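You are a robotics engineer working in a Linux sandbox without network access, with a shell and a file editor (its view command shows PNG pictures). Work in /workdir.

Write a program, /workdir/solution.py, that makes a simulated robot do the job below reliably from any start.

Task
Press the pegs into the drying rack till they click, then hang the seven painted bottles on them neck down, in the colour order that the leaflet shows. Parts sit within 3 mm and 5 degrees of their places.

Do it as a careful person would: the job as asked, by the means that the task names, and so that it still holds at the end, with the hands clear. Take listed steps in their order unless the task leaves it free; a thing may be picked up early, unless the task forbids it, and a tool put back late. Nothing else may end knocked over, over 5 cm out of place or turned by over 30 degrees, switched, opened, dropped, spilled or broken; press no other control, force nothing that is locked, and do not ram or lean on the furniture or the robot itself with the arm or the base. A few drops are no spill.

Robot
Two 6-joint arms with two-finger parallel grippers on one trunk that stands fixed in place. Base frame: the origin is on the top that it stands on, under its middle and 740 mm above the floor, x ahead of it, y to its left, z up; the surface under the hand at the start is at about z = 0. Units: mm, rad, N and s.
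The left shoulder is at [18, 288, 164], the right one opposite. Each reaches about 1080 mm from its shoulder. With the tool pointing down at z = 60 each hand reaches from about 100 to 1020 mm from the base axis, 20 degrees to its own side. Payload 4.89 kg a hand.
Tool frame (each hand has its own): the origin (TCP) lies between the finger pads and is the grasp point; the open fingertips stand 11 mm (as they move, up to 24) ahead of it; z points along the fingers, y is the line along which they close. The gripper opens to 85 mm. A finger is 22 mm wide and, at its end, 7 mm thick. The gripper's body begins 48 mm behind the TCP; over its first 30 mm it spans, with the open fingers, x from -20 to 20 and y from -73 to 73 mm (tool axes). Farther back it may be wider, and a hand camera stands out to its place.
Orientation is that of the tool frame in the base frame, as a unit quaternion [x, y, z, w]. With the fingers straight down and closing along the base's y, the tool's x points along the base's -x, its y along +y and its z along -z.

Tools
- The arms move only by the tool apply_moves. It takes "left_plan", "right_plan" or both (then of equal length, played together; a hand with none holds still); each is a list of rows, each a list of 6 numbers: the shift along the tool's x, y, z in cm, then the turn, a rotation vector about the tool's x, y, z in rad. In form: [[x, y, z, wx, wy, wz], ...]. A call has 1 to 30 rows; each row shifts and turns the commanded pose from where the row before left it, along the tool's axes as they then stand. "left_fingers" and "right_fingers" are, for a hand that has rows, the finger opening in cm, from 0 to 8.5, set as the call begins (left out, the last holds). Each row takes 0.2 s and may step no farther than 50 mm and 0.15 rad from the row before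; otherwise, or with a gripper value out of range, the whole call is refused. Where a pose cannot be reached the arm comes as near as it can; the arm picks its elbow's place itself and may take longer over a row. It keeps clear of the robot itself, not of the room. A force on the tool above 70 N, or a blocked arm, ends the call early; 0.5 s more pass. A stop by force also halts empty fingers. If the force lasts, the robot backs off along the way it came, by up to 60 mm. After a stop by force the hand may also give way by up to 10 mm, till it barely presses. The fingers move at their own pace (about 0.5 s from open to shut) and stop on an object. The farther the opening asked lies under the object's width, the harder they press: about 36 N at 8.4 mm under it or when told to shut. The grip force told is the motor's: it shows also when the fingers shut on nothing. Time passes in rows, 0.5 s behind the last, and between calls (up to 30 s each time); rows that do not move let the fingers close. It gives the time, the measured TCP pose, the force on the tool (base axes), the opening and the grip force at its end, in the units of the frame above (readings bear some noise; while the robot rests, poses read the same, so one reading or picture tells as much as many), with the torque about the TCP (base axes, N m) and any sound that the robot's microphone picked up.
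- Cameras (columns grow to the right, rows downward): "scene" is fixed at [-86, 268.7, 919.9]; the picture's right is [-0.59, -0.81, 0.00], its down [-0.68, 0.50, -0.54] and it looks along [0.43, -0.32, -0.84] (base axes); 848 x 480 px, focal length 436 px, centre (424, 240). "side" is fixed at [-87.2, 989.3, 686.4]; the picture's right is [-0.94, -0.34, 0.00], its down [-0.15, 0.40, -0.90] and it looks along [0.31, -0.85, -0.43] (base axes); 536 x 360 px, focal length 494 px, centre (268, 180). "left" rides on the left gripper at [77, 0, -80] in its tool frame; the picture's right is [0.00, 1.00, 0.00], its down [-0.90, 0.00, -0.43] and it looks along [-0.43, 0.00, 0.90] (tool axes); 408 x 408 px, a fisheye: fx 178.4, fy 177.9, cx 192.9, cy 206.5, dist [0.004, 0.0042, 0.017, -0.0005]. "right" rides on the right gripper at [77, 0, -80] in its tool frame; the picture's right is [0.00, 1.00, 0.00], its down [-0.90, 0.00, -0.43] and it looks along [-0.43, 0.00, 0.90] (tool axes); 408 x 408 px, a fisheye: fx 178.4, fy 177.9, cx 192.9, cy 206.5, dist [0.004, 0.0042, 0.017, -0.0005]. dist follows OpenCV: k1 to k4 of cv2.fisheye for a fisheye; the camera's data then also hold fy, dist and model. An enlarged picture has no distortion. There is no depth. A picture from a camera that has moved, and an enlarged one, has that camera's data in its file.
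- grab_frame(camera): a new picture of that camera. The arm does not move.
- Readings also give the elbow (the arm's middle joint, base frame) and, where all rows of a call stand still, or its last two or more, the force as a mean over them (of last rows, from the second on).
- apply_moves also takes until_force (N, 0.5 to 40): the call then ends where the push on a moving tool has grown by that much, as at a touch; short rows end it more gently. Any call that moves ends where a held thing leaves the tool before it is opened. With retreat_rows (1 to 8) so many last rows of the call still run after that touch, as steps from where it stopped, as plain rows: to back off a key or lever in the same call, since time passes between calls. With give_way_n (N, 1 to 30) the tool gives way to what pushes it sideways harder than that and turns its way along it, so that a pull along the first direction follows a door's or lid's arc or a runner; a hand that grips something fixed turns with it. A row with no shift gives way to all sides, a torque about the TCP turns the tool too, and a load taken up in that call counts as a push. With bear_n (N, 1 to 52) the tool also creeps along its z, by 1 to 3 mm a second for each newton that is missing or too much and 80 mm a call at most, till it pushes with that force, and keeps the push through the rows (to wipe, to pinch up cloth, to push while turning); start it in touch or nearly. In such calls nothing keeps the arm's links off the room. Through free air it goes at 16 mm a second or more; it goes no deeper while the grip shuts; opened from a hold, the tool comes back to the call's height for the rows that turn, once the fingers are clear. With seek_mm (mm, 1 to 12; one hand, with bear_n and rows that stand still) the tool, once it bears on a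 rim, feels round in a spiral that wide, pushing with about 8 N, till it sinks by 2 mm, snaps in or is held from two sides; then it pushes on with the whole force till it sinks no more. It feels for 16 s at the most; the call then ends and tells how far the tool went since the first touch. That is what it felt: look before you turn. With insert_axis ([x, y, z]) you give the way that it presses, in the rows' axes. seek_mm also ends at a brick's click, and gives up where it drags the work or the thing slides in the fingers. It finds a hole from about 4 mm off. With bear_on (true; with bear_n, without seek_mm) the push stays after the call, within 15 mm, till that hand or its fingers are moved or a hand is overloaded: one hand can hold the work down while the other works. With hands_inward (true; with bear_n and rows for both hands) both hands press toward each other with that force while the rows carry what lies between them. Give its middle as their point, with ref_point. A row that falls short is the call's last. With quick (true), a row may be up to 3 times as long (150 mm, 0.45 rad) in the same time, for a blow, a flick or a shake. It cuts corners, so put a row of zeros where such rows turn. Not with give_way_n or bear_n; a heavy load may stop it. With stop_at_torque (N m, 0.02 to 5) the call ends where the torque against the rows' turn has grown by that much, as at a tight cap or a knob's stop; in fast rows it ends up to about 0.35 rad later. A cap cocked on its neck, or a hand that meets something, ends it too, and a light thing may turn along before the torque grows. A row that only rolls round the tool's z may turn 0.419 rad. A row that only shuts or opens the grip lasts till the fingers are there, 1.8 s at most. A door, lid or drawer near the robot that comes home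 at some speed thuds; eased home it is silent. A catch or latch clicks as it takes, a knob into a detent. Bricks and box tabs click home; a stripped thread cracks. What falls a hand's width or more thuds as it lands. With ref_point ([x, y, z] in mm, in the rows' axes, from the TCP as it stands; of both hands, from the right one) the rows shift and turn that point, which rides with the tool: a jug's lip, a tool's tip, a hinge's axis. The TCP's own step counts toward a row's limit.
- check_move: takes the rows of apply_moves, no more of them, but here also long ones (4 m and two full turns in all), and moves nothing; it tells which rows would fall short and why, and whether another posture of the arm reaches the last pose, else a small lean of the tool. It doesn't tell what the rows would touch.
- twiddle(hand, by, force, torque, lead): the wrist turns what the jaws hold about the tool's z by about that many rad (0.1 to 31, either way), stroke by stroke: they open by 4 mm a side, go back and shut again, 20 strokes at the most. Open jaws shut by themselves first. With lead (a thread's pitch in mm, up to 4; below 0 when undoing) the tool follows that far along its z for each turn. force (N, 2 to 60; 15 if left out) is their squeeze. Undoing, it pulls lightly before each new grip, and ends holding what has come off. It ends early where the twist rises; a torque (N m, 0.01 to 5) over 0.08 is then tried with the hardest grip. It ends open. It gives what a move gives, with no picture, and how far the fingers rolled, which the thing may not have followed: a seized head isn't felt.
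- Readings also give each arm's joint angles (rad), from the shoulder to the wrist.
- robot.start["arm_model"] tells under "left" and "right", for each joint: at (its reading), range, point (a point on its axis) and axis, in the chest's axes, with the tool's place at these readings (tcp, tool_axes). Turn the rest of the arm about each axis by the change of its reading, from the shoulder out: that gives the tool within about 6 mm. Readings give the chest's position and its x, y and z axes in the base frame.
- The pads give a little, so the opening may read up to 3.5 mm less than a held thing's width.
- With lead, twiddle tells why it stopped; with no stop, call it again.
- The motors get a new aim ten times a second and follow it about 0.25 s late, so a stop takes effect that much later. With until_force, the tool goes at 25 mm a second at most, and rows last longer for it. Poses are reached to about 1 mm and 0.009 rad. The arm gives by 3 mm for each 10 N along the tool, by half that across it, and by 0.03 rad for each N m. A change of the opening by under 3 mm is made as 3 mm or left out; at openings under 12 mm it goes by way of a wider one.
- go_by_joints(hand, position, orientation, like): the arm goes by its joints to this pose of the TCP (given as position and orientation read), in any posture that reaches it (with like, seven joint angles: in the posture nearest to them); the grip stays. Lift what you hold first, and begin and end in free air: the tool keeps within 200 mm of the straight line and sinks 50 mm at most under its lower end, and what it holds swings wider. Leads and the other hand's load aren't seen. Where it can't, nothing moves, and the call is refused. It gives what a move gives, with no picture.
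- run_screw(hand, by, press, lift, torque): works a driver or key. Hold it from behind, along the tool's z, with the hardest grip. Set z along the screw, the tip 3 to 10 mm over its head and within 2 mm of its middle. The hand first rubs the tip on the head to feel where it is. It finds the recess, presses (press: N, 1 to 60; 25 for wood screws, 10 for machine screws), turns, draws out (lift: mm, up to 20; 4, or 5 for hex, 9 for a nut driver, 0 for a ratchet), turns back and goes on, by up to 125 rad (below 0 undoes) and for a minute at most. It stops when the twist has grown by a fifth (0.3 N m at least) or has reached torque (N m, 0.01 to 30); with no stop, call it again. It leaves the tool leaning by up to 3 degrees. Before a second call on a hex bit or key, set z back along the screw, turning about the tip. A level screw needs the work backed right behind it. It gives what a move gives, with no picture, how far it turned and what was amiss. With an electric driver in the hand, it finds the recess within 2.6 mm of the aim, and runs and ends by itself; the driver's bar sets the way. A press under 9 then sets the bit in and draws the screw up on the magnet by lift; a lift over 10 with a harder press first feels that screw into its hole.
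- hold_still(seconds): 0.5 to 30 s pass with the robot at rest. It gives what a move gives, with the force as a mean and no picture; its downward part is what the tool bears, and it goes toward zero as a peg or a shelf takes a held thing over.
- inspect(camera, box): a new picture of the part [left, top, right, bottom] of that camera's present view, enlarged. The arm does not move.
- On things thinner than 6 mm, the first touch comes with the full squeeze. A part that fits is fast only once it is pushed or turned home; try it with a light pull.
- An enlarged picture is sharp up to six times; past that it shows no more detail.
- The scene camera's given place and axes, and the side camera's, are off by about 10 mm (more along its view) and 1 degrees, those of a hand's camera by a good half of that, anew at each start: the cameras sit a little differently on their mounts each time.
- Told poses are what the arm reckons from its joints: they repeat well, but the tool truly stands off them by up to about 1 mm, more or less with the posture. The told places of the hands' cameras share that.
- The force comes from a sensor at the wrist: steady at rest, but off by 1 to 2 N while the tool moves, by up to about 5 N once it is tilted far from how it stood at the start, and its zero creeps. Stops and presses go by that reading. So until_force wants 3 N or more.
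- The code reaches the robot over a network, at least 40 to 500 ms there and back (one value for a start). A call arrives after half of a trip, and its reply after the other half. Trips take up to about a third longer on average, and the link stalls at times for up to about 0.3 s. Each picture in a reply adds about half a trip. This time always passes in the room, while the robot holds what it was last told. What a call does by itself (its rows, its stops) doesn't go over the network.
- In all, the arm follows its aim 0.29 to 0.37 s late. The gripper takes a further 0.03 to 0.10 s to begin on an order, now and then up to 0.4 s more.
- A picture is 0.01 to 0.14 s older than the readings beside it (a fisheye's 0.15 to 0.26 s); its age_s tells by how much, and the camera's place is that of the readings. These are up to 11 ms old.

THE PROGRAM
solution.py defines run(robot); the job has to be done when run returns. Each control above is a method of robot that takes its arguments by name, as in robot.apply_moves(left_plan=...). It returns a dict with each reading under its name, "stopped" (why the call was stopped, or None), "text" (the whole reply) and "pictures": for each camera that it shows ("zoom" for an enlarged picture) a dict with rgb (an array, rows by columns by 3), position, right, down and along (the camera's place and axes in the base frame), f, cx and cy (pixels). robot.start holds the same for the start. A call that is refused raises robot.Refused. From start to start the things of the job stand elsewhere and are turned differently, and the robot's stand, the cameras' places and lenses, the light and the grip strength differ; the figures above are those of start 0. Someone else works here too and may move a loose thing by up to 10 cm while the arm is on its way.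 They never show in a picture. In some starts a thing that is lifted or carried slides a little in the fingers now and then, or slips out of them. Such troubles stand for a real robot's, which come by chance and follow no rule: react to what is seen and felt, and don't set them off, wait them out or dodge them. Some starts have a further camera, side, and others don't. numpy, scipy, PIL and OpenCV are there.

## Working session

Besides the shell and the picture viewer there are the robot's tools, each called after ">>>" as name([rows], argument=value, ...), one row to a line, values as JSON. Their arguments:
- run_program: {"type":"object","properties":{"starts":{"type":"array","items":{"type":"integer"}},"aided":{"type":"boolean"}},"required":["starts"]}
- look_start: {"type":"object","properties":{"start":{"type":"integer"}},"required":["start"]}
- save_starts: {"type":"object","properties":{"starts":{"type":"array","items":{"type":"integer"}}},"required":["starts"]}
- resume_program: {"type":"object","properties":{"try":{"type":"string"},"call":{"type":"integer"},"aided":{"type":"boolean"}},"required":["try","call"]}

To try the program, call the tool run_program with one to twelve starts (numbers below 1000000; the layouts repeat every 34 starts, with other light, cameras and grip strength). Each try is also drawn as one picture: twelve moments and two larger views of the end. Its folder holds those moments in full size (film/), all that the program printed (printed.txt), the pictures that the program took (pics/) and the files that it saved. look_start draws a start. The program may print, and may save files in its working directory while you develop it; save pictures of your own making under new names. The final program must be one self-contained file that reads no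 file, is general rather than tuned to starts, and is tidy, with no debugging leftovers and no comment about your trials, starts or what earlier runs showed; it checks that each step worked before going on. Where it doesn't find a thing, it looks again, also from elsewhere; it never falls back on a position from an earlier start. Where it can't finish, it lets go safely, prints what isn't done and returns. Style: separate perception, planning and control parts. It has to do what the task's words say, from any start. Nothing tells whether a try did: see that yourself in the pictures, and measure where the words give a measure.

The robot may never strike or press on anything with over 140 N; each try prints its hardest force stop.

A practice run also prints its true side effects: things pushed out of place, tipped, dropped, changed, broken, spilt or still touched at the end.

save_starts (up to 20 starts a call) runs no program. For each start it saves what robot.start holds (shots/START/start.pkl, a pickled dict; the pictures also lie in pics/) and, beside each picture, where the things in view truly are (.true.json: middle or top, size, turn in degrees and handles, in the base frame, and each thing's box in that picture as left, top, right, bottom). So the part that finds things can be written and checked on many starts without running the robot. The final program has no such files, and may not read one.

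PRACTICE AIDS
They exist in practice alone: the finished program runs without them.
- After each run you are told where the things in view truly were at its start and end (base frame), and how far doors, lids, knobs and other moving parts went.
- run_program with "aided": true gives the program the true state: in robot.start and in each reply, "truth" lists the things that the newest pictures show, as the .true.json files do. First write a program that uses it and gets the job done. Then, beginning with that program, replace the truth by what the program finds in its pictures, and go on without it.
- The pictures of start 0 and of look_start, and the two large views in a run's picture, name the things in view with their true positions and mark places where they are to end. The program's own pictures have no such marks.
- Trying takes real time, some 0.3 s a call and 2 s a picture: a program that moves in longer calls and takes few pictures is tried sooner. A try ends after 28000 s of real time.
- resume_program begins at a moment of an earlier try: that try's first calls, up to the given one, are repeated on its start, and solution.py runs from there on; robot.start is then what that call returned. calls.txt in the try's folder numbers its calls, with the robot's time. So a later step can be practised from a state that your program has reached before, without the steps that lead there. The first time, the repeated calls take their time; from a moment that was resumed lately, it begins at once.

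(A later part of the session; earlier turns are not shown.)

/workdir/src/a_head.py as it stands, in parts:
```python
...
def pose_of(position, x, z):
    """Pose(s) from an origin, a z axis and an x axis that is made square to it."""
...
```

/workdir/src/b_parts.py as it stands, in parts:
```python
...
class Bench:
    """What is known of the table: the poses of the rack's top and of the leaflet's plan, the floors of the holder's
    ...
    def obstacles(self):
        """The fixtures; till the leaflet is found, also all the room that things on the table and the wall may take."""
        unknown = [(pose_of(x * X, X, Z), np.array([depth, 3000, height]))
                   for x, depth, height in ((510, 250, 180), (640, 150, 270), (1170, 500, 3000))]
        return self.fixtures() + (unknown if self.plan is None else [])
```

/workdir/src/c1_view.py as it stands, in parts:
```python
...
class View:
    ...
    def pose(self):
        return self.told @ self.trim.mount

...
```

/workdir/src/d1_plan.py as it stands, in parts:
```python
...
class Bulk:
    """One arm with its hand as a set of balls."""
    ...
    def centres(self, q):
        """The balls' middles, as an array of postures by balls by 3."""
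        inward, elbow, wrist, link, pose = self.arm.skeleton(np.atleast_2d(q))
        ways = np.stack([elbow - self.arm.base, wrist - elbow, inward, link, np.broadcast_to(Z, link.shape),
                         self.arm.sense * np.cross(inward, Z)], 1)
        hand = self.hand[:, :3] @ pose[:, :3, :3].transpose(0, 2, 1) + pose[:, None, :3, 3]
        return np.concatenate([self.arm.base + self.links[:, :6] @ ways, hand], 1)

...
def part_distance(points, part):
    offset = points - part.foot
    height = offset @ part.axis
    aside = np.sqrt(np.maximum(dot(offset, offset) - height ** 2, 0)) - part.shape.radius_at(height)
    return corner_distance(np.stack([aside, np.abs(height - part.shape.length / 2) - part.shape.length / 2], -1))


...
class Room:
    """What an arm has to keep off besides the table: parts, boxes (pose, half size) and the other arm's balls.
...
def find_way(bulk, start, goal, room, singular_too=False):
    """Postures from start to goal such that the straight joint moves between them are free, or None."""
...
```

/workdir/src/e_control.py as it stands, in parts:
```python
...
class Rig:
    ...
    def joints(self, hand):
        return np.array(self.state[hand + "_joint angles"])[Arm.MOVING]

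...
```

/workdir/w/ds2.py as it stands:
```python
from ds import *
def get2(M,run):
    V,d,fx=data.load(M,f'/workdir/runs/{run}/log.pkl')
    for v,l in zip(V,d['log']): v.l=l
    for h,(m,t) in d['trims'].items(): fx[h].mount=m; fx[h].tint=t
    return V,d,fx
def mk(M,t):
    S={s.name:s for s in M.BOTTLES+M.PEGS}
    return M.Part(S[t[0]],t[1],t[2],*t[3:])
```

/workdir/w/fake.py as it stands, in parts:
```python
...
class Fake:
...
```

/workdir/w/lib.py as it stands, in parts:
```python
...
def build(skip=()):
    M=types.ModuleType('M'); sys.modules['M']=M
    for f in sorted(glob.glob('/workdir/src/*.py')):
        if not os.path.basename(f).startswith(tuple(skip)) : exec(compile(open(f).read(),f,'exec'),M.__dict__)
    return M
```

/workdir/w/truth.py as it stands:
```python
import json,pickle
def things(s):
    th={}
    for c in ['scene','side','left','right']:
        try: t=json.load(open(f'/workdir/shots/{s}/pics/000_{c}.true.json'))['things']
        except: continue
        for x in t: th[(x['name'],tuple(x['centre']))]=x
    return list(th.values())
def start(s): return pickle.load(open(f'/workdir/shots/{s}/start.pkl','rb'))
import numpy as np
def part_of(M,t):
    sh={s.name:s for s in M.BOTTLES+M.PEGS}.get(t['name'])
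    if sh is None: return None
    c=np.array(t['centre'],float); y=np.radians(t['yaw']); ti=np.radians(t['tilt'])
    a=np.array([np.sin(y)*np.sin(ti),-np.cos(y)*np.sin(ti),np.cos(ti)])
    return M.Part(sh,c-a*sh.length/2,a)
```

```bash
cd /workdir; for s in 2146 2163 2150; do echo == $s; grep -E "Setback|Trying|search|next_errand.* (45|70|20) |confirm|feel" runs/021_start$s/out.txt | awk '/has left/{f=1} f' | grep -E -B3 "Setback" | grep -v "^--" | sed -E "s/\['black', 'pink', 'black', 'pink', 'white', 'blue', 'pink'\]//; s/, \('(black|pink|white|blue) (cordial|mini).*//" | cut -c1-150 | head -48; done
```

```text
== 2146
Setback: the long peg has left the right hand.
428 feel short [-0.4 -0.   4.5] F [-0.8  0.   1.6] rot [-4.5  7.1  0. ]
437 feel short [-0.5 -0.4  9.7] F [0.  0.5 1.9] rot [-2.6 -1.1 -0. ]
442 next_errand ==== 2 long peg [ 352. -340.   14.] right 45 [-1.  0.  0.] > left [ 0.  0. -1.]
Setback: the long peg is not seen in its place.
Setback: a move was stopped: stopped in row 3 (right hand): the held thing left the tool; the commanded pose is now the measured one.
527 next_errand ==== 2 long peg [ 370. -591.    5.] right 45 [1. 0. 0.] > left [ 0.  0. -1.]
534 confirm c0.51/1.0 [ 0.1 -3.4  0.1] err [  26.2 -300.8   -9. ] tilt 90.0/90
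540 feel short [ 0.5  0.8 10.6] F [-0.9  0.9  2.2] rot [0.  5.7 5.1]
Setback: the right hand missed the long peg: the fingers shut to 35 mm.
747 search  missing [] [('pink cordial bottle', [385.0, -418.0, 33.0], 'L')
Setback: the long peg is not seen in its place.
983 feel short [ 0.1 -0.3  3.9] F [ 0.1  1.1 -0.6] rot [ 0.4 -1.1  0. ]
992 feel short [ 0.6 -0.5  9.5] F [-0.2  1.4  1.1] rot [ 0. -2. -0.]
1001 confirm c0.72/1.0 [-0.6 -0.3 -0.1] err [ 1.   0.4 -0.6] tilt 0.1/0
Setback: the short peg has left the right hand.
== 2163
Setback: the long peg has left the right hand.
390 next_errand ==== 2 long peg [436. -69.   5.] left 45 [-1.  0.  0.] > right [ 0.  0. -1.]
398 confirm c0.83/1.0 [ 1.  -0.2 -0. ] err [ 1.5 -0.5  0.2] tilt 90.0/90
402 feel short [-0.1  0.5 58.2] F [ 0.4 -0.2  0.6] rot [5.5 6.5 1.1]
Setback: the left hand missed the long peg: stopped in row 5 (left hand): the force on the tool changed by as much as was asked; the commanded pose no
486 next_errand ==== 2 long peg [436. -69.   5.] right 45 [-1.  0.  0.] > left [ 0.  0. -1.]
500 confirm c0.86/1.0 [-0.4  0.2 -0.1] err [0.1 0.1 0.2] tilt 90.0/90
504 feel short [-0.4 -0.4 41. ] F [ 0.  -0.2  0.8] rot [-1.6  2.6  2.8]
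Setback: the right hand missed the long peg: stopped in row 9 (right hand): the force on the tool changed by as much as was asked; the commanded pose 
602 next_errand ==== 2 long peg [437. -69.   5.] right 45 [1. 0. 0.] > left [ 0.  0. -1.]
616 confirm c0.88/1.0 [-0.7  0.8 -0.2] err [-0.2  0.6  0.2] tilt 89.9/90
620 feel short [-0.3  0.4 40.7] F [-0.1  0.4  1.6] rot [-5.9 -0.6 -0.8]
Setback: the right hand missed the long peg: stopped in row 9 (right hand): the force on the tool changed by as much as was asked; the commanded pose 
667 next_errand ==== 2 long peg [ 313. -691.    5.] right 45 [1. 0. 0.] > left [ 0.  0. -1.]
703 confirm c0.57/1.0 [ 0.1 -2.6  0. ] err [  -2.9 -509.1  -85. ] tilt 90.0/0
708 feel short [ 0.2  0.2 15.7] F [-0.1 -0.2  1.7] rot [4.  2.  2.2]
Setback: the right hand missed the long peg: the fingers shut to 0 mm.
1070 feel short [-0.4  0.3  4.2] F [0.2 0.3 0.3] rot [-0.8  2.  -2. ]
1079 feel short [0.2 0.3 9.4] F [0.3 0.5 0.8] rot [-4.8 -5.4  2. ]
1088 confirm c0.82/1.0 [-0.   0.3 -0.2] err [-0.3  1.6 -0.7] tilt 0.1/0
Setback: the short peg has left the right hand.
1340 next_errand ==== 6 short peg [ 332. -691.    5.] right 45 [1. 0. 0.] > left [ 0.  0. -1.]
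1347 confirm c0.53/1.0 [ 0.1 -2.8  0.1] err [ -70.3 -381.1  -15. ] tilt 90.0/103
1353 feel short [ 0.2  0.1 16. ] F [0.3 0.  1. ] rot [-2.  -0.  -6.8]
Setback: the right hand missed the short peg: the fingers shut to 0 mm.
1510 search  missing [] [('short peg', [276.0, 539.0, 5.0], 'L')
1510 next_errand ==== 6 short peg [276. 539.   5.] left 45 [1. 0. 0.] > right [ 0.  0. -1.]
Setback: the short peg is not seen in its place.
1604 next_errand ==== 6 short peg [ 332. -692.    5.] right 45 [-1.  0.  0.] > left [ 0.  0. -1.]
1608 confirm c0.50/1.0 [-0.1 -2.2  0. ] err [ -69.8 -380.9  -15. ] tilt 90.0/103
1614 feel short [-0.3 -1.  16.2] F [0.1 0.2 0.7] rot [4.  0.  6.4]
Setback: the right hand missed the short peg: the fingers shut to 0 mm.
1829 next_errand ==== 6 short peg [ 331. -689.   14.] right 45 [-1.  0.  0.] > left [ 0.  0. -1.]
1833 confirm c0.52/1.0 [ 0.  -4.9  0. ] err [ -70.6 -380.4   -5.9] tilt 90.0/103
1839 feel short [-0.5 -0.1  6.8] F [0.5 0.9 1.2] rot [-2.   2.1 -3.2]
Setback: the right hand missed the short peg: the fingers shut to 0 mm.
2058 search  missing [('short peg', '')] [('black cordial bottle', [488.0, -784.0, 24.0], 'L')
Setback: no part that is wanted next is in reach.
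== 2150
Setback: the long peg has left the right hand.
586 feel short [ 0.5 -0.   3.8] F [0.1 0.4 0.7] rot [-1.4 -0.5 -0. ]
595 feel short [ 0.6 -0.1  9.7] F [-0.1  0.4  1.5] rot [ 0. -0.  0.]
606 confirm c0.79/1.0 [-0.7  1.   0.1] err [-0.3  0.8 -0.4] tilt 0.1/0
Setback: the short peg has left the right hand.
785 next_errand ==== 2 long peg [ 394. -294.    5.] right 45 [1. 0. 0.] > left [ 0.  0. -1.]
790 confirm c0.51/1.0 [-0.2 -0.9 -0. ] err [  70.7 -307.1   -9.1] tilt 90.0/90
797 feel short [ 0.3  0.1 15. ] F [-0.6  0.1  0.4] rot [3.7 3.  8.3]
Setback: the right hand missed the long peg: the fingers shut to 0 mm.
998 search  missing [('long peg', '')] [('pink cordial bottle', [329.0, -30.0, 74.0], '')
Setback: no part that is wanted next is in reach.
1346 feel short [ 0.   0.1 19.3] F [ 0.2 -0.7  2.1] rot [-2.4 -3.3  0. ]
1354 feel short [-0.1 -1.   4.3] F [-0.5 -0.2  1.8] rot [ 7.2 -0.7  0. ]
1362 feel short [-0.4  0.2  9.6] F [-0.5 -1.1  1.8] rot [-4.9  2.8 -0. ]
Setback: no part that is wanted next is in reach.
1414 search  missing [] [('pink cordial bottle', [328.0, -28.0, 74.0], '')
Setback: no part that is wanted next is in reach.
1630 search  missing [] [('short peg', [555.0, 503.0, 2.0], 'L')
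Setback: no part that is wanted next is in reach.
```

```bash
cd /workdir; grep -E "helper|hanging_at|Trying" runs/021_start{2146,2163,2143,2150,2168}/out.txt | sed 's/runs.021_start//; s/.out.txt//' | cut -c1-140 | grep -E "2168|helper|Trying"; echo; awk '/next_errand.*bottle/{f=1} f' runs/021_start2168/out.txt | cut -c1-150 | tail -42
```

```text
2146:0 helper right across 0.97
2146:0 helper left across 0.94
2146:0 helper None across 0.29
2146:0 helper right across 0.48
2163:0 helper left across 0.94
2163:0 helper right across 0.89
2163:0 helper right across 0.49
2163:0 helper None across 0.26
2143:0 helper right across 0.89
2143:0 helper None across 0.10
2143:0 helper None across 0.04
2150:0 helper left across 0.98
2150:0 helper left across 0.76
2150:0 helper left across 0.63
2150:0 helper None across 0.15
2150:0 helper left across 0.62
2150:0 helper left across 0.62
2150:0 helper None across 0.14
2168:0 helper left across 0.76
2168:0 helper right across 0.97
2168:0 helper right across 0.84
2168:0 helper right across 0.94
2168:1285 hanging_at 0 c0.84/2.4 black cordial bottle [ 0.4 -0.2 -0.6] err [ 1.1  0.8 -0.4] tilt 179.8/180
2168:1285 hanging_at 1 c0.83/2.6 pink cordial bottle [ 0.1  0.3 -0. ] err [0.  0.3 0.2] tilt 179.8/180
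2168:1285 hanging_at 2 c0.83/2.8 black cordial bottle [ 1.   0.9 -0. ] err [ 1.  -0.1  0.2] tilt 179.4/180
2168:1285 hanging_at 3 c0.86/2.6 pink mini bottle [1.1 0.9 0.3] err [-0.2  0.7  0.5] tilt 179.5/180
2168:1285 hanging_at 4 c0.76/2.6 white mini bottle [ 3.   0.8 -0.1] err [-0.2  0.6  0.1] tilt 179.5/180
2168:1285 hanging_at 5 c0.84/2.7 blue mini bottle [ 3.9  0.4 -0.3] err [-0.1  0.2 -0.1] tilt 179.8/180
2168:1285 hanging_at 6 c0.84/3.0 pink mini bottle [ 3.1  0.2 -0.2] err [ 0.2 -0.   0.1] tilt 179.4/180
2168:0 helper left across 0.69
2168:1350 hanging_at 0 c0.88/2.8 black cordial bottle [-1.3 -1.3  1.2] err [0.6 0.4 1.2] tilt 179.8/180
2168:1350 hanging_at 1 c0.81/3.0 pink cordial bottle [-1.  -0.3  1.8] err [0.2 0.5 1.9] tilt 179.9/180
2168:1350 hanging_at 2 c0.82/2.6 black cordial bottle [-0.6  0.8  0.8] err [0.9 0.5 0.9] tilt 179.7/180
2168:1350 hanging_at 3 c0.85/3.0 pink mini bottle [-0.  -0.4  1.2] err [-0.3  0.1  1.2] tilt 179.9/180
2168:1350 hanging_at 5 c0.82/2.8 blue mini bottle [ 2.4 -0.1  0.9] err [-0.3  0.3  1. ] tilt 179.9/180
2168:1350 hanging_at 6 c0.80/2.9 pink mini bottle [ 1.4 -0.1  0.7] err [-0.   0.4  0.8] tilt 180.0/180
2168:1350 hanging_at 4 c0.76/2.8 white mini bottle [ 0.2 -1.1  1. ] err [0.2 0.4 1.1] tilt 179.8/180

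0 helper right across 0.97
1134 fit_load 2 c0.63/1.9 foot [ 1.1  0.4 -0.4] end [ 1.2  0.4 -0.3] err [-0.4 -0.5  1. ] tilt 179.8/179
1134 sight_place ('right',) c0.43/0.4 [0. 0. 0.]
1143 feel short [-3.5 -1.6  7.8] F [-0.3  1.5 -0.1] rot [5.6 3.1 4.8]
1146 next_errand ==== 5 blue mini bottle [253. -75.  59.] right 91 [ 0.  0. -1.] > left [-0.5  0.   0.9]
1156 confirm c0.82/1.0 [1.8 0.7 0.6] err [ 1.  -0.3  0.6] tilt 0.1/0
1176 fit_load 2 c0.73/1.9 foot [ 2.2 -1.1  0.5] end [ 1.8 -0.3  0.5] err [-0.5 -0.3  1.3] tilt 95.7/95
0 helper right across 0.84
1200 fit_load 2 c0.71/1.8 foot [ 1.2  0.8 -0.2] end [ 0.7  0.5 -0.5] err [-0.5 -0.9  0.5] tilt 179.8/179
1200 sight_place ('right',) c0.64/0.7 [0.4 1.1 0.3]
1209 feel short [-4.5 -0.2  7.1] F [0.  1.2 0. ] rot [-3.3  0.6 -2. ]
1213 next_errand ==== 6 pink mini bottle [ 319. -314.   59.] right 91 [ 0.  0. -1.] > left [-0.5  0.   0.9]
1218 confirm c0.81/1.0 [ 1.1 -0.8  0.6] err [ 1.1 -0.   0.7] tilt 0.1/0
1239 fit_load 2 c0.70/1.9 foot [ 3.8 -0.1  0.1] end [2.3 0.8 0.1] err [ 0.6 -0.4  0.8] tilt 102.9/102
0 helper right across 0.94
1263 fit_load 2 c0.60/1.8 foot [ 0.8  0.9 -0.1] end [1.4 0.8 0.2] err [ 0.5 -0.5  0.7] tilt 179.5/179
1263 sight_place ('right',) c0.84/1.0 [0.1 0.9 0.1]
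1272 feel short [-3.5 -0.   7.5] F [-0.4  1.7  0.2] rot [-0.3  5.1  1. ]
1285 rack_move c0.85/1.9 [278.9 114.9  29.2] by [-1.8 -0.8 -0.1]
1285 hanging_at 0 c0.84/2.4 black cordial bottle [ 0.4 -0.2 -0.6] err [ 1.1  0.8 -0.4] tilt 179.8/180
1285 hanging_at 1 c0.83/2.6 pink cordial bottle [ 0.1  0.3 -0. ] err [0.  0.3 0.2] tilt 179.8/180
1285 hanging_at 2 c0.83/2.8 black cordial bottle [ 1.   0.9 -0. ] err [ 1.  -0.1  0.2] tilt 179.4/180
1285 hanging_at 3 c0.86/2.6 pink mini bottle [1.1 0.9 0.3] err [-0.2  0.7  0.5] tilt 179.5/180
1285 hanging_at 4 c0.76/2.6 white mini bottle [ 3.   0.8 -0.1] err [-0.2  0.6  0.1] tilt 179.5/180
1285 hanging_at 5 c0.84/2.7 blue mini bottle [ 3.9  0.4 -0.3] err [-0.1  0.2 -0.1] tilt 179.8/180
1285 hanging_at 6 c0.84/3.0 pink mini bottle [ 3.1  0.2 -0.2] err [ 0.2 -0.   0.1] tilt 179.4/180
1285 next_errand ==== 4 white mini bottle [246. 151.  98.] right 16 [-0.5  0.   0.9] > right [-0.5  0.   0.9]
1301 confirm c0.77/1.0 [ 0.3  0.3 -0.3] err [ 0.1  0.9 -0.1] tilt 179.5/180
0 helper left across 0.69
1327 fit_load 2 c0.83/1.3 foot [ 0.6 -0.6 -0.2] end [ 0.7 -0.3 -0.2] err [0.6 0.3 1.2] tilt 179.8/180
1327 sight_place ('left',) c0.89/1.0 [1.9 0.1 1.1]
1335 feel short [-4.4  0.4  7.5] F [-1.4 -0.4  0.6] rot [1.6 2.4 0.9]
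1350 rack_move c0.96/1.9 [280.2 115.6  29.1] by [ 1.3  0.7 -0.1]
1350 hanging_at 0 c0.88/2.8 black cordial bottle [-1.3 -1.3  1.2] err [0.6 0.4 1.2] tilt 179.8/180
1350 hanging_at 1 c0.81/3.0 pink cordial bottle [-1.  -0.3  1.8] err [0.2 0.5 1.9] tilt 179.9/180
1350 hanging_at 2 c0.82/2.6 black cordial bottle [-0.6  0.8  0.8] err [0.9 0.5 0.9] tilt 179.7/180
1350 hanging_at 3 c0.85/3.0 pink mini bottle [-0.  -0.4  1.2] err [-0.3  0.1  1.2] tilt 179.9/180
1350 hanging_at 5 c0.82/2.8 blue mini bottle [ 2.4 -0.1  0.9] err [-0.3  0.3  1. ] tilt 179.9/180
1350 hanging_at 6 c0.80/2.9 pink mini bottle [ 1.4 -0.1  0.7] err [-0.   0.4  0.8] tilt 180.0/180
1350 hanging_at 4 c0.76/2.8 white mini bottle [ 0.2 -1.1  1. ] err [0.2 0.4 1.1] tilt 179.8/180
All pegs are pressed home and all bottles hang.
END 1354
```

```bash
cd /workdir; awk '/has left/{f=1} f' runs/021_start2146/out.txt | awk '$1+0>=440 && $1+0<=900 || /^Setback/' | sed -E "s/\['black', 'pink', 'black', 'pink', 'white', 'blue', 'pink'\]//" | cut -c1-420 | head -30; echo; grep -h -A1 -E "next_errand.* peg .* (45|70|20) " runs/021_*/out.txt | grep -E "confirm" | cut -c1-90; echo; awk '$0 ~ /./' runs/021_start2146/calls.txt | awk '{print}' | grep -nE " (44[0-9]|45[0-9]|46[0-9])\.[0-9]" | cut -c1-200 | head -24
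```

```text
Setback: the long peg has left the right hand.
442 next_errand ==== 2 long peg [ 352. -340.   14.] right 45 [-1.  0.  0.] > left [ 0.  0. -1.]
Setback: the long peg is not seen in its place.
Setback: a move was stopped: stopped in row 3 (right hand): the held thing left the tool; the commanded pose is now the measured one.
463 rack_move c0.95/2.6 [281.6 -84.2  29.7] by [0.3 0.4 0.1]
527 search  missing [] [('long peg', [370.0, -591.0, 5.0], 'L'), ('black cordial bottle', [374.0, -676.0, 65.0], ''), ('pink cordial bottle', [391.0, -427.0, 33.0], 'L'), ('black cordial bottle', [326.0, -529.0, 74.0], ''), ('pink mini bottle', [136.0, -309.0, 20.0], 'L'), ('white mini bottle', [255.0, -403.0, 59.0], ''), ('blue mini bottle', [300.0, -275.0, 59.0], ''), ('pink mini bottle', [251.0, -467.0, 59.0], '')
527 next_errand ==== 2 long peg [ 370. -591.    5.] right 45 [1. 0. 0.] > left [ 0.  0. -1.]
534 confirm c0.51/1.0 [ 0.1 -3.4  0.1] err [  26.2 -300.8   -9. ] tilt 90.0/90
540 feel short [ 0.5  0.8 10.6] F [-0.9  0.9  2.2] rot [0.  5.7 5.1]
Setback: the right hand missed the long peg: the fingers shut to 35 mm.
565 rack_move c0.93/2.5 [281.3 -84.6  29.3] by [-0.2 -0.3 -0.4]
747 search  missing [] [('pink cordial bottle', [385.0, -418.0, 33.0], 'L'), ('black cordial bottle', [327.0, -525.0, 74.0], ''), ('black cordial bottle', [374.0, -676.0, 65.0], ''), ('pink mini bottle', [138.0, -309.0, 20.0], 'L'), ('white mini bottle', [255.0, -399.0, 59.0], ''), ('pink mini bottle', [251.0, -462.0, 59.0], ''), ('blue mini bottle', [301.0, -272.0, 59.0], '')]
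747 next_errand ==== 2 long peg [312. 402.  39.] left 143 [ 0.  0. -1.] > left [ 0.  0. -1.]
Setback: the long peg is not seen in its place.
770 rack_move c0.96/2.5 [280.9 -85.1  29.5] by [-0.5 -0.5  0.2]
816 search  missing [] [('long peg', [344.0, -290.0, 14.0], 'L'), ('pink cordial bottle', [385.0, -418.0, 33.0], 'L'), ('black cordial bottle', [374.0, -677.0, 65.0], ''), ('black cordial bottle', [327.0, -525.0, 74.0], ''), ('pink mini bottle', [139.0, -309.0, 20.0], 'L'), ('blue mini bottle', [298.0, -272.0, 59.0], ''), ('white mini bottle', [255.0, -399.0, 59.0], ''), ('pink mini bottle', [251.0, -462.0, 59.0], ''
816 next_errand ==== 2 long peg [ 344. -290.   14.] left 45 [1. 0. 0.] > right [ 0.  0. -1.]
835 confirm c0.71/1.0 [ 0.6 -0.4  0.1] err [1.4 0.  0.3] tilt 89.9/90
842 feel short [ 0.2 -0.4  6.8] F [ 0.6 -0.1  1.2] rot [ 2.2 -3.5  3.7]
847 fit_load 1 c0.89/0.9 foot [ 0.1 -0.2  0.2] end [ 0.1 -0.3  0.5] err [1.7 0.8 0.1] tilt 90.0/90
856 fit_load 2 c0.71/1.9 foot [ 1.1  0.1 -1.1] end [ 1.1  0.5 -1.3] err [0.1 1.1 0.3] tilt 14.9/15
878 fit_load 1 c0.79/0.9 foot [-1.2  0.5  0.1] end [-0.3  0.5  0.1] err [0.9 0.9 1. ] tilt 0.3/0
878 sight_place (None,) c0.74/1.0 [-0.4  0.8  0. ]
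882 weigh -0.5
884 feel short [-0.3  0.7 19.3] F [-0.3  0.7  1.6] rot [-4.4 -4.8  2.6]
887 weigh -0.0
891 feel short [ 0.  -0.8  4.4] F [-0.7  1.2  0.5] rot [ 5.9  1.6 -8.1]
900 feel short [0.3 0.2 9.3] F [-0.4  0.6  1.1] rot [ 5.2 -2.2 -0. ]
Setback: the short peg has left the right hand.

324 confirm c0.77/1.0 [ 1.3 -0.3 -0.2] err [ 0.9 -4.7  2.8] tilt 90.0/94
737 confirm c0.71/1.0 [-0.6 -0.5  0. ] err [-1.2  0.9  0. ] tilt 90.1/90
534 confirm c0.51/1.0 [ 0.1 -3.4  0.1] err [  26.2 -300.8   -9. ] tilt 90.0/90
835 confirm c0.71/1.0 [ 0.6 -0.4  0.1] err [1.4 0.  0.3] tilt 89.9/90
1141 confirm c0.92/1.0 [ 0.  -2.1 -0.3] err [1.2 0.  4. ] tilt 91.5/90
790 confirm c0.51/1.0 [-0.2 -0.9 -0. ] err [  70.7 -307.1   -9.1] tilt 90.0/90
1260 confirm c0.64/1.0 [-0.7 -2.  -0.1] err [ 3.5 -0.6 -0. ] tilt 90.0/90
1776 confirm c0.76/1.0 [-0.3 -0.1 -0. ] err [3.3 0.5 0.4] tilt 100.9/106
824 confirm c0.85/1.0 [ 0.2 -0.5 -0.1] err [ 1.5  0.1 -0. ] tilt 90.0/90
398 confirm c0.83/1.0 [ 1.  -0.2 -0. ] err [ 1.5 -0.5  0.2] tilt 90.0/90
500 confirm c0.86/1.0 [-0.4  0.2 -0.1] err [0.1 0.1 0.2] tilt 90.0/90
616 confirm c0.88/1.0 [-0.7  0.8 -0.2] err [-0.2  0.6  0.2] tilt 89.9/90
703 confirm c0.57/1.0 [ 0.1 -2.6  0. ] err [  -2.9 -509.1  -85. ] tilt 90.0/0
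939 confirm c0.85/1.0 [ 0.4  0.4 -0.1] err [ 1.1 -0.2  0.3] tilt 90.0/90
1347 confirm c0.53/1.0 [ 0.1 -2.8  0.1] err [ -70.3 -381.1  -15. ] tilt 90.0/103
1608 confirm c0.50/1.0 [-0.1 -2.2  0. ] err [ -69.8 -380.9  -15. ] tilt 90.0/103
1833 confirm c0.52/1.0 [ 0.  -4.9  0. ] err [ -70.6 -380.4   -5.9] tilt 90.0/103
2137 confirm c0.88/1.0 [ 0.5  0.4 -0.3] err [0.1 0.8 1.6] tilt 76.1/103
471 confirm c0.61/1.0 [-0.4 -1.9  0.2] err [-0.1 -1.1  0.3] tilt 90.1/90

286:286 441.5 s apply_moves
287:287 442.4 s check_move
288:288 447.4 s apply_moves
289:289 447.6 s grab_frame
290:290 447.8 s inspect
291:291 449.3 s apply_moves
292:292 451.7 s apply_moves
293:293 451.9 s check_move
294:294 454.7 s apply_moves
295:295 454.9 s inspect
296:296 455.1 s check_move
297:297 458.0 s apply_moves
298:298 458.1 s inspect
299:299 458.4 s check_move
300:300 463.2 s apply_moves
301:301 463.4 s inspect
302:302 464.9 s check_move
303:303 467.7 s apply_moves
304:304 467.9 s inspect
305:305 468.1 s inspect
306:306 468.3 s inspect
307:307 468.6 s inspect
308:308 468.8 s check_move
```

```bash
cd /workdir; sed -n 60,196p src/e_control.py; ls -l --time-style=full-iso runs/021_*/printed.txt | cut -c25-
```

```text
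        pose[:3, 3] = self.state[hand + "_position"]
        return pose

    def height_over(self, hand, pose):
        return self.pose(hand)[2, 3] - pose[2, 3]

    def joints(self, hand):
        return np.array(self.state[hand + "_joint angles"])[Arm.MOVING]

    def gap(self, hand):
        return self.state[hand + "_finger_gap"]

    def force(self, hand):
        return np.array(self.state.get(hand + "_mean force", self.state[hand + "_wrist_force"]))

    def mount(self, hand):
        """The pose of the hand's camera in its tool frame."""
        return self.told_mount[hand] @ self.trims[hand].mount

    def bulk(self, hand):
        return Bulk(self.arms[hand], np.clip(self.gap(hand), 0, 85), self.load[hand])

    def balls(self, hand):
        return self.bulk(hand).balls(self.joints(hand))

    def held(self, hand):
        """The hand's load where it is in the room."""
        return self.load[hand].moved(self.pose(hand))

    def rows(self, hand, poses):
        poses = [self.aim[hand]] + list(poses)
        return [(step_between(a, b) * [0.1, 0.1, 0.1, 1, 1, 1]).tolist() for a, b in zip(poses, poses[1:])]

    def play(self, hand, poses, gap=None, **options):
        """One call through these poses. Returns why it stopped early, or None."""
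        if gap is not None:
            options[hand + "_fingers"] = float(np.clip(gap, 0, 85)) / 10
        try:
            self.state = self.robot.apply_moves(**{hand + "_plan": self.rows(hand, poses)}, **options)
        except self.robot.Refused as refusal:
            raise Blocked(f"a move was refused: {refusal}") from None
        stopped = self.state["stopped"]
        self.aim[hand] = self.pose(hand) if stopped else poses[-1]
        return stopped

    def run_along(self, hand, pose_at, length, rest, gap=None):
        """Play a move, given as a function of its share done, that is so many full rows long. After rows of rest the
        arm has settled, and its next move is reckoned from where it is measured to be."""
        pieces = int(length / (self.MOST_ROWS - 8 - rest)) + 1
        for piece in range(pieces):
            poses = [pose_at((piece + share) / pieces) for share in eased_shares(length / pieces)]
            stopped = self.play(hand, poses + poses[-1:] * (rest if piece == pieces - 1 else 0), gap)
            if stopped:
                return stopped
        if rest:
            self.aim[hand] = self.pose(hand)
        return None

    def would_reach(self, hand, way):
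        """Ask the robot whether it would go through these postures without falling short."""
        done = np.r_[0, np.cumsum(travel(way[:-1], way[1:]) + 1e-6)]
        shares = np.linspace(0, done[-1], self.MOST_ROWS + 1)[1:]
        poses = self.arms[hand].pose(np.stack([np.interp(shares, done, joint) for joint in np.transpose(way)], 1))
        try:
            return "fall short" not in self.robot.check_move(**{hand + "_plan": self.rows(hand, poses)})["text"]
        except self.robot.Refused:
            return False

    def follow(self, hand, way, gap=None, pace=1.0):
        """Go through these postures. Returns why it stopped early, or None."""
        arm = self.arms[hand]
        dense = np.concatenate([np.linspace(a, b, 40)[1:] for a, b in zip(way, way[1:])])
        dense = np.r_[[way[0]], dense]
        poses = arm.pose(dense)
        turns = Rotation.from_matrix(poses[:-1, :3, :3].transpose(0, 2, 1) @ poses[1:, :3, :3]).magnitude()
        effort = np.max([norm(np.diff(poses[:, :3, 3], axis=0)) / self.ROW_SHIFT, turns / self.ROW_TURN,
                         np.abs(np.diff(dense, axis=0)).max(1) / self.ROW_JOINT], 0) / pace + 1e-9
        done = np.r_[0, np.cumsum(effort)]

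        def pose_at(share):
            return arm.pose([np.interp(share * done[-1], done, joint) for joint in dense.T])

        return self.run_along(hand, pose_at, done[-1], 1, gap)

    def slide(self, hand, goal, speed=120.0, gap=None, rest=1):
        """Go straight to a pose, at most so many mm a second. Returns why it stopped early, or None."""
        start = self.aim[hand]
        step = step_between(start, goal)
        length = max(norm(step[:3]) / min(0.2 * speed, self.ROW_SHIFT), norm(step[3:]) / (0.7 * self.ROW_TURN))
        return self.run_along(hand, lambda share: start @ pose_from_vector(share * step), length, rest, gap)

    def feel(self, hand, goal, force, step=4.0):
        """Go slowly and straight toward a pose till the push has grown by that force. Returns why it stopped, or None."""
        start = self.aim[hand]
        way = step_between(start, goal)
        count = int(np.clip(np.ceil(norm(way[:3]) / step), 1, self.MOST_ROWS))
        return self.play(hand, [start @ pose_from_vector(way * (i + 1) / count) for i in range(count)], until_force=force)

    def press(self, hand, force, seconds):
        """Push along the fingers with that force. Tells whether something was heard to snap in."""
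        self.play(hand, [self.aim[hand]] * round(seconds / 0.2), bear_n=force)
        self.aim[hand] = backed_off(self.pose(hand), -0.3 * norm(self.force(hand)))
        return any(sound in self.state["text"].partition("heard")[2] for sound in ("snap", "click"))

    def weigh(self, hand):
        """The force with which the resting tool is pulled down."""
        self.play(hand, [self.aim[hand]] * 3)
        return -self.force(hand)[2]

    def set_gap(self, hand, gap):
        self.play(hand, [self.aim[hand]] * 3, gap)
        return self.gap(hand)

    def swing(self, hand, q):
        """Go to a posture by the joints, which may pass singular postures."""
        pose = self.arms[hand].pose(q)
        self.state = self.robot.go_by_joints(hand=hand, position=pose[:3, 3].tolist(), like=np.insert(q, 2, 0).tolist(),
                                             orientation=Rotation.from_matrix(pose[:3, :3]).as_quat().tolist())
        self.aim[hand] = self.pose(hand)

    def view_of(self, picture, camera):
        balls = np.concatenate([self.balls(hand) for hand in HANDS])
        return View(picture, camera, self.trims[camera], np.r_[balls[balls[:, 4] != LOAD, :4], TRUNK])

    def picture(self, camera):
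        return self.view_of(self.robot.grab_frame(camera=camera)["pictures"][camera], camera)

    def close_up(self, hand, points, border=10.0):
        """An enlarged picture by a hand's camera that holds these points and so many mm around them."""
        lens, camera = self.lens[hand], self.pose(hand) @ self.mount(hand)
        points = np.atleast_2d(points)
        pixels = lens.project(points, camera)
        pad = (border * lens.focal[0] / norm(points - camera[:3, 3]))[:, None]
        low, high = (pixels - pad).min(0), (pixels + pad).max(0)
        middle, half = np.clip((low + high) / 2, 50, lens.size - 50), np.clip((high - low) / 2, 22, 125)
        box = np.r_[np.maximum(middle - half, 0), np.minimum(middle + half, lens.size)].round().astype(int).tolist()
        return self.view_of(self.robot.inspect(camera=hand, box=box)["pictures"]["zoom"], hand)
 151 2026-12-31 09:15:59.161667416 +0000 runs/021_start2143/printed.txt
 454 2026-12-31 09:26:15.153689930 +0000 runs/021_start2146/printed.txt
 423 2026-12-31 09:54:07.037751036 +0000 runs/021_start2150/printed.txt
 514 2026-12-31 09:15:06.041665474 +0000 runs/021_start2159/printed.txt
 901 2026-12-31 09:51:18.037744859 +0000 runs/021_start2163/printed.txt
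 200 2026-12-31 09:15:55.669667288 +0000 runs/021_start2168/printed.txt
```

```bash
cd /workdir; grep -E "search|next_errand" runs/021_start2146/out.txt | head -12 | sed -E "s/\['black', 'pink', 'black', 'pink', 'white', 'blue', 'pink'\]//" | cut -c1-520; ls runs/021_start2146/pics | grep -E "^(289|290|295)" ; cd w; cat > q49.py <<'E'
from ds2 import *
M=build(); V,d,fx=get2(M,'021_start2146')
for v in V:
    t=[(t['name'][:7],np.round(t['centre']).astype(int).tolist(),t['tilt']) for t in v.l['truth'] or [] if t['name'] in('cordial bottle','long peg') and abs(t['centre'][1]+350)<90 and t['centre'][0]<440]
    if v.tag!='tile' and 200<v.l['time']<460 and t: print(round(v.l['time']),v.tag,v.camera,v.l['tcp'][:3,3].round(),t)
W=[v for v in V if 446<v.l['time']<449]
cv2.imwrite('a.png',np.hstack([cv2.resize(v.rgb[...,::-1],(500,500)) for v in W]))
print(W[0].l['parts'])
E
python q49.py | cut -c1-900
```

```text
116 search  missing [] [('pink cordial bottle', [372.0, -298.0, 74.0], ''), ('black cordial bottle', [374.0, -676.0, 65.0], ''), ('black cordial bottle', [326.0, -530.0, 74.0], ''), ('pink mini bottle', [139.0, -309.0, 20.0], 'L'), ('blue mini bottle', [299.0, -276.0, 59.0], ''), ('white mini bottle', [255.0, -403.0, 59.0], ''), ('pink mini bottle', [251.0, -465.0, 59.0], '')]
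116 next_errand ==== 0 long peg [ 461. -340.   94.] right 143 [ 0.  0. -1.] > right [ 0.  0. -1.]
174 next_errand ==== 1 long peg [ 461. -466.   94.] right 143 [ 0.  0. -1.] > right [ 0.  0. -1.]
398 search  missing [] [('long peg', [352.0, -340.0, 14.0], 'L'), ('pink cordial bottle', [373.0, -298.0, 74.0], ''), ('black cordial bottle', [374.0, -677.0, 65.0], ''), ('black cordial bottle', [326.0, -529.0, 74.0], ''), ('pink mini bottle', [139.0, -309.0, 20.0], 'L'), ('blue mini bottle', [300.0, -276.0, 59.0], ''), ('white mini bottle', [255.0, -402.0, 59.0], ''), ('pink mini bottle', [251.0, -465.0, 59.0], '')]
398 next_errand ==== 1 long peg [ 461. -508.   94.] right 143 [ 0.  0. -1.] > right [ 0.  0. -1.]
442 next_errand ==== 2 long peg [ 352. -340.   14.] right 45 [-1.  0.  0.] > left [ 0.  0. -1.]
527 search  missing [] [('long peg', [370.0, -591.0, 5.0], 'L'), ('black cordial bottle', [374.0, -676.0, 65.0], ''), ('pink cordial bottle', [391.0, -427.0, 33.0], 'L'), ('black cordial bottle', [326.0, -529.0, 74.0], ''), ('pink mini bottle', [136.0, -309.0, 20.0], 'L'), ('white mini bottle', [255.0, -403.0, 59.0], ''), ('blue mini bottle', [300.0, -275.0, 59.0], ''), ('pink mini bottle', [251.0, -467.0, 59.0], '')]
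527 next_errand ==== 2 long peg [ 370. -591.    5.] right 45 [1. 0. 0.] > left [ 0.  0. -1.]
747 search  missing [] [('pink cordial bottle', [385.0, -418.0, 33.0], 'L'), ('black cordial bottle', [327.0, -525.0, 74.0], ''), ('black cordial bottle', [374.0, -676.0, 65.0], ''), ('pink mini bottle', [138.0, -309.0, 20.0], 'L'), ('white mini bottle', [255.0, -399.0, 59.0], ''), ('pink mini bottle', [251.0, -462.0, 59.0], ''), ('blue mini bottle', [301.0, -272.0, 59.0], '')]
747 next_errand ==== 2 long peg [312. 402.  39.] left 143 [ 0.  0. -1.] > left [ 0.  0. -1.]
816 search  missing [] [('long peg', [344.0, -290.0, 14.0], 'L'), ('pink cordial bottle', [385.0, -418.0, 33.0], 'L'), ('black cordial bottle', [374.0, -677.0, 65.0], ''), ('black cordial bottle', [327.0, -525.0, 74.0], ''), ('pink mini bottle', [139.0, -309.0, 20.0], 'L'), ('blue mini bottle', [298.0, -272.0, 59.0], ''), ('white mini bottle', [255.0, -399.0, 59.0], ''), ('pink mini bottle', [251.0, -462.0, 59.0], '')]
816 next_errand ==== 2 long peg [ 344. -290.   14.] left 45 [1. 0. 0.] > right [ 0.  0. -1.]
290_zoom.json
290_zoom.png
205 look_at_rack right [ 371. -197.  315.] [('cordial', [371, -298, 74], 0), ('long pe', [351, -341, 14], 90)]
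211 look_at_rack right [ 328. -179.  423.] [('cordial', [371, -298, 74], 0), ('long pe', [351, -341, 14], 90)]
215 look_at_rack right [ 411. -136.  318.] [('cordial', [371, -298, 74], 0), ('long pe', [351, -341, 14], 90)]
271 second_look right [ 420. -298.  317.] [('cordial', [371, -298, 74], 0), ('long pe', [351, -341, 14], 90)]
275 second_look right [ 415. -374.  360.] [('cordial', [371, -298, 74], 0), ('long pe', [351, -341, 14], 90)]
278 second_look right [ 331. -411.  408.] [('cordial', [371, -298, 74], 0), ('long pe', [351, -341, 14], 90)]
380 second_look left [196. 212. 394.] [('cordial', [371, -298, 74], 0), ('long pe', [351, -341, 14], 90)]
384 second_look right [ 486. -287.  216.] [('cordial', [371, -298, 74], 0), ('long pe', [351, -341, 14], 90)]
398 second_look right [ 350. -395.  398.] [('cordial', [371, -298, 74], 0), ('long pe', [351, -341, 14], 90)]
403 confirm right [ 461. -508.  231.] [('cordial', [371, -298, 74], 0), ('long pe', [351, -341, 14], 90)]
403 confirm right [ 461. -508.  231.] [('cordial', [371, -298, 74], 0), ('long pe', [351, -341, 14], 90)]
421 load right [318. -84. 218.] [('cordial', [371, -298, 74], 0), ('long pe', [351, -341, 14], 90)]
421 sight_place right [318. -84. 218.] [('cordial', [371, -298, 74], 0), ('long pe', [351, -341, 14], 90)]
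447 confirm right [ 316. -363.  112.] [('cordial', [353, -344, 73], 40), ('long pe', [353, -352, 14], 90)]
447 confirm right [ 316. -363.  112.] [('cordial', [353, -344, 73], 40), ('long pe', [353, -352, 14], 90)]
455 look_at_rack right [ 314. -242.  305.] [('cordial', [390, -426, 33], 90), ('long pe', [344, -294, 14], 90)]
458 look_at_rack left [175.  43. 473.] [('cordial', [390, -426, 33], 90), ('long pe', [344, -294, 14], 90)]
[('long peg', array([ 270.92, -352.8 ,   13.99]), array([0.99, 0.16, 0.  ]), ''), ('short peg', array([ 461.04, -549.78,   12.  ]), array([0., 0., 1.]), ''), ('short peg', array([ 460.6 , -297.78,   12.  ]), array([0., 0., 1.]), ''), ('short peg', array([ 460.75, -381.78,   12.  ]), array([0., 0., 1.]), ''), ('short peg', array([ 460.82, -423.78,   12.  ]), array([0., 0., 1.]), ''), ('cordial bottle', array([ 373.38, -297.71,    9.07]), array([-0., -0.,  1.]), 'pink'), ('cordial bottle', array([ 374.01, -676.58,    0.03]), array([-0., -0.,  1.]), 'black'), ('cordial bottle', array([ 326.21, -529.31,    8.99]), array([-0., -0.,  1.]), 'black'), ('mini bottle', array([ 188.47, -305.92,   20.05]), array([-1.  , -0.05, -0.  ]), 'pink'), ('mini bottle', array([ 300.28, -275.84,    9.05]), array([-0., -0.,  1.]), 'blue'), ('mini bottle', array([ 254.97, -402.26,    9.05]), array([-0., -0.,  1.
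```

View /workdir/w/a.png

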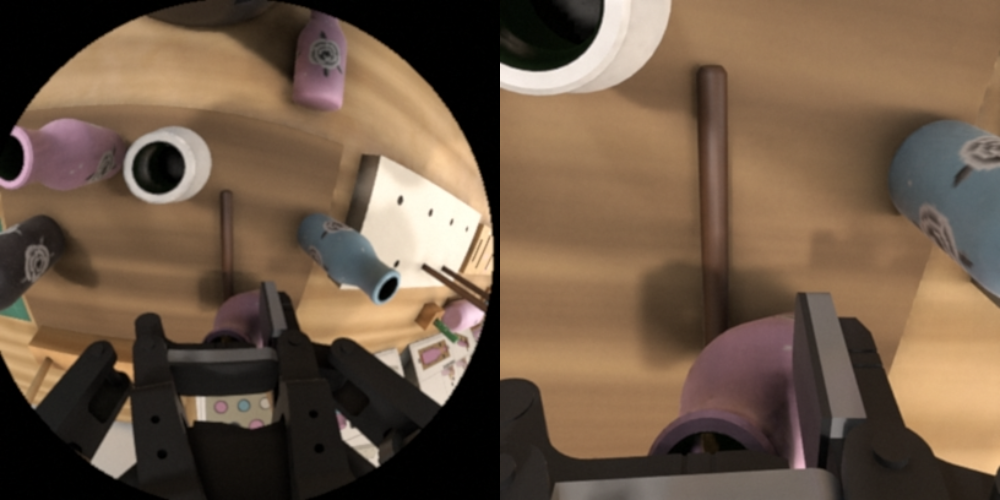

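```bash
cd /workdir/w; cat > q50.py <<'E'
from ds2 import *
from fake import Fake
M=build(); V,d,fx=get2(M,'021_start2146'); arm=Fake(4,M).arms['right']
a=[v for v in V if v.tag=='sight_place' and 420<v.l['time']<423][0]; b=[v for v in V if 446<v.l['time']<449][0]
parts=[mk(M,t) for t in b.l['parts']]; B=M.Bench(d['rack'],d['plan'],d['slots']); room=M.Room(parts,B.obstacles())
pink=[p for p in parts if p.colour=='pink' and p.shape is M.CORDIAL][0]
S=M.pose_of([316,-85,145+6+30+24.],a.l['tcp'][:3,0],-M.Z); q0=arm.joints(S); q1=arm.joints(b.l['tcp']); print(b.l['gap'],b.l['tcp'][:3,:3].round(2).tolist())
for plan_gap in (0,28):
    way=M.find_way(M.Bulk(arm,plan_gap),q0,q1,room); Q=np.concatenate([np.linspace(x,y,40) for x,y in zip(way,way[1:])])
    for g in (0,28):
        bk=M.Bulk(arm,g); dd=(M.part_distance(bk.centres(Q),pink)-bk.radius).min(1); print(plan_gap,g,len(way),[arm.pose(q)[:3,3].round().tolist() for q in way] if g==0 else '','min %.1f at'%dd.min(),arm.pose(Q[dd.argmin()])[:3,3].round(),'end %.1f'%dd[-1])
E
python q50.py
```

```text
35.1 [[-0.99, -0.15, -0.03], [-0.16, 0.97, 0.17], [0.0, 0.18, -0.98]]
0 0 3 [[316.0, -85.0, 205.0], [347.0, -201.0, 203.0], [317.0, -363.0, 112.0]] min 8.2 at [ 342. -298.  159.] end 46.5
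0 28 3  min -1.2 at [ 343. -294.  161.] end 41.2
28 0 3 [[316.0, -85.0, 205.0], [355.0, -160.0, 238.0], [317.0, -363.0, 112.0]] min 2.9 at [ 348. -302.  161.] end 46.5
28 28 3  min -3.0 at [ 348. -302.  161.] end 41.2
```

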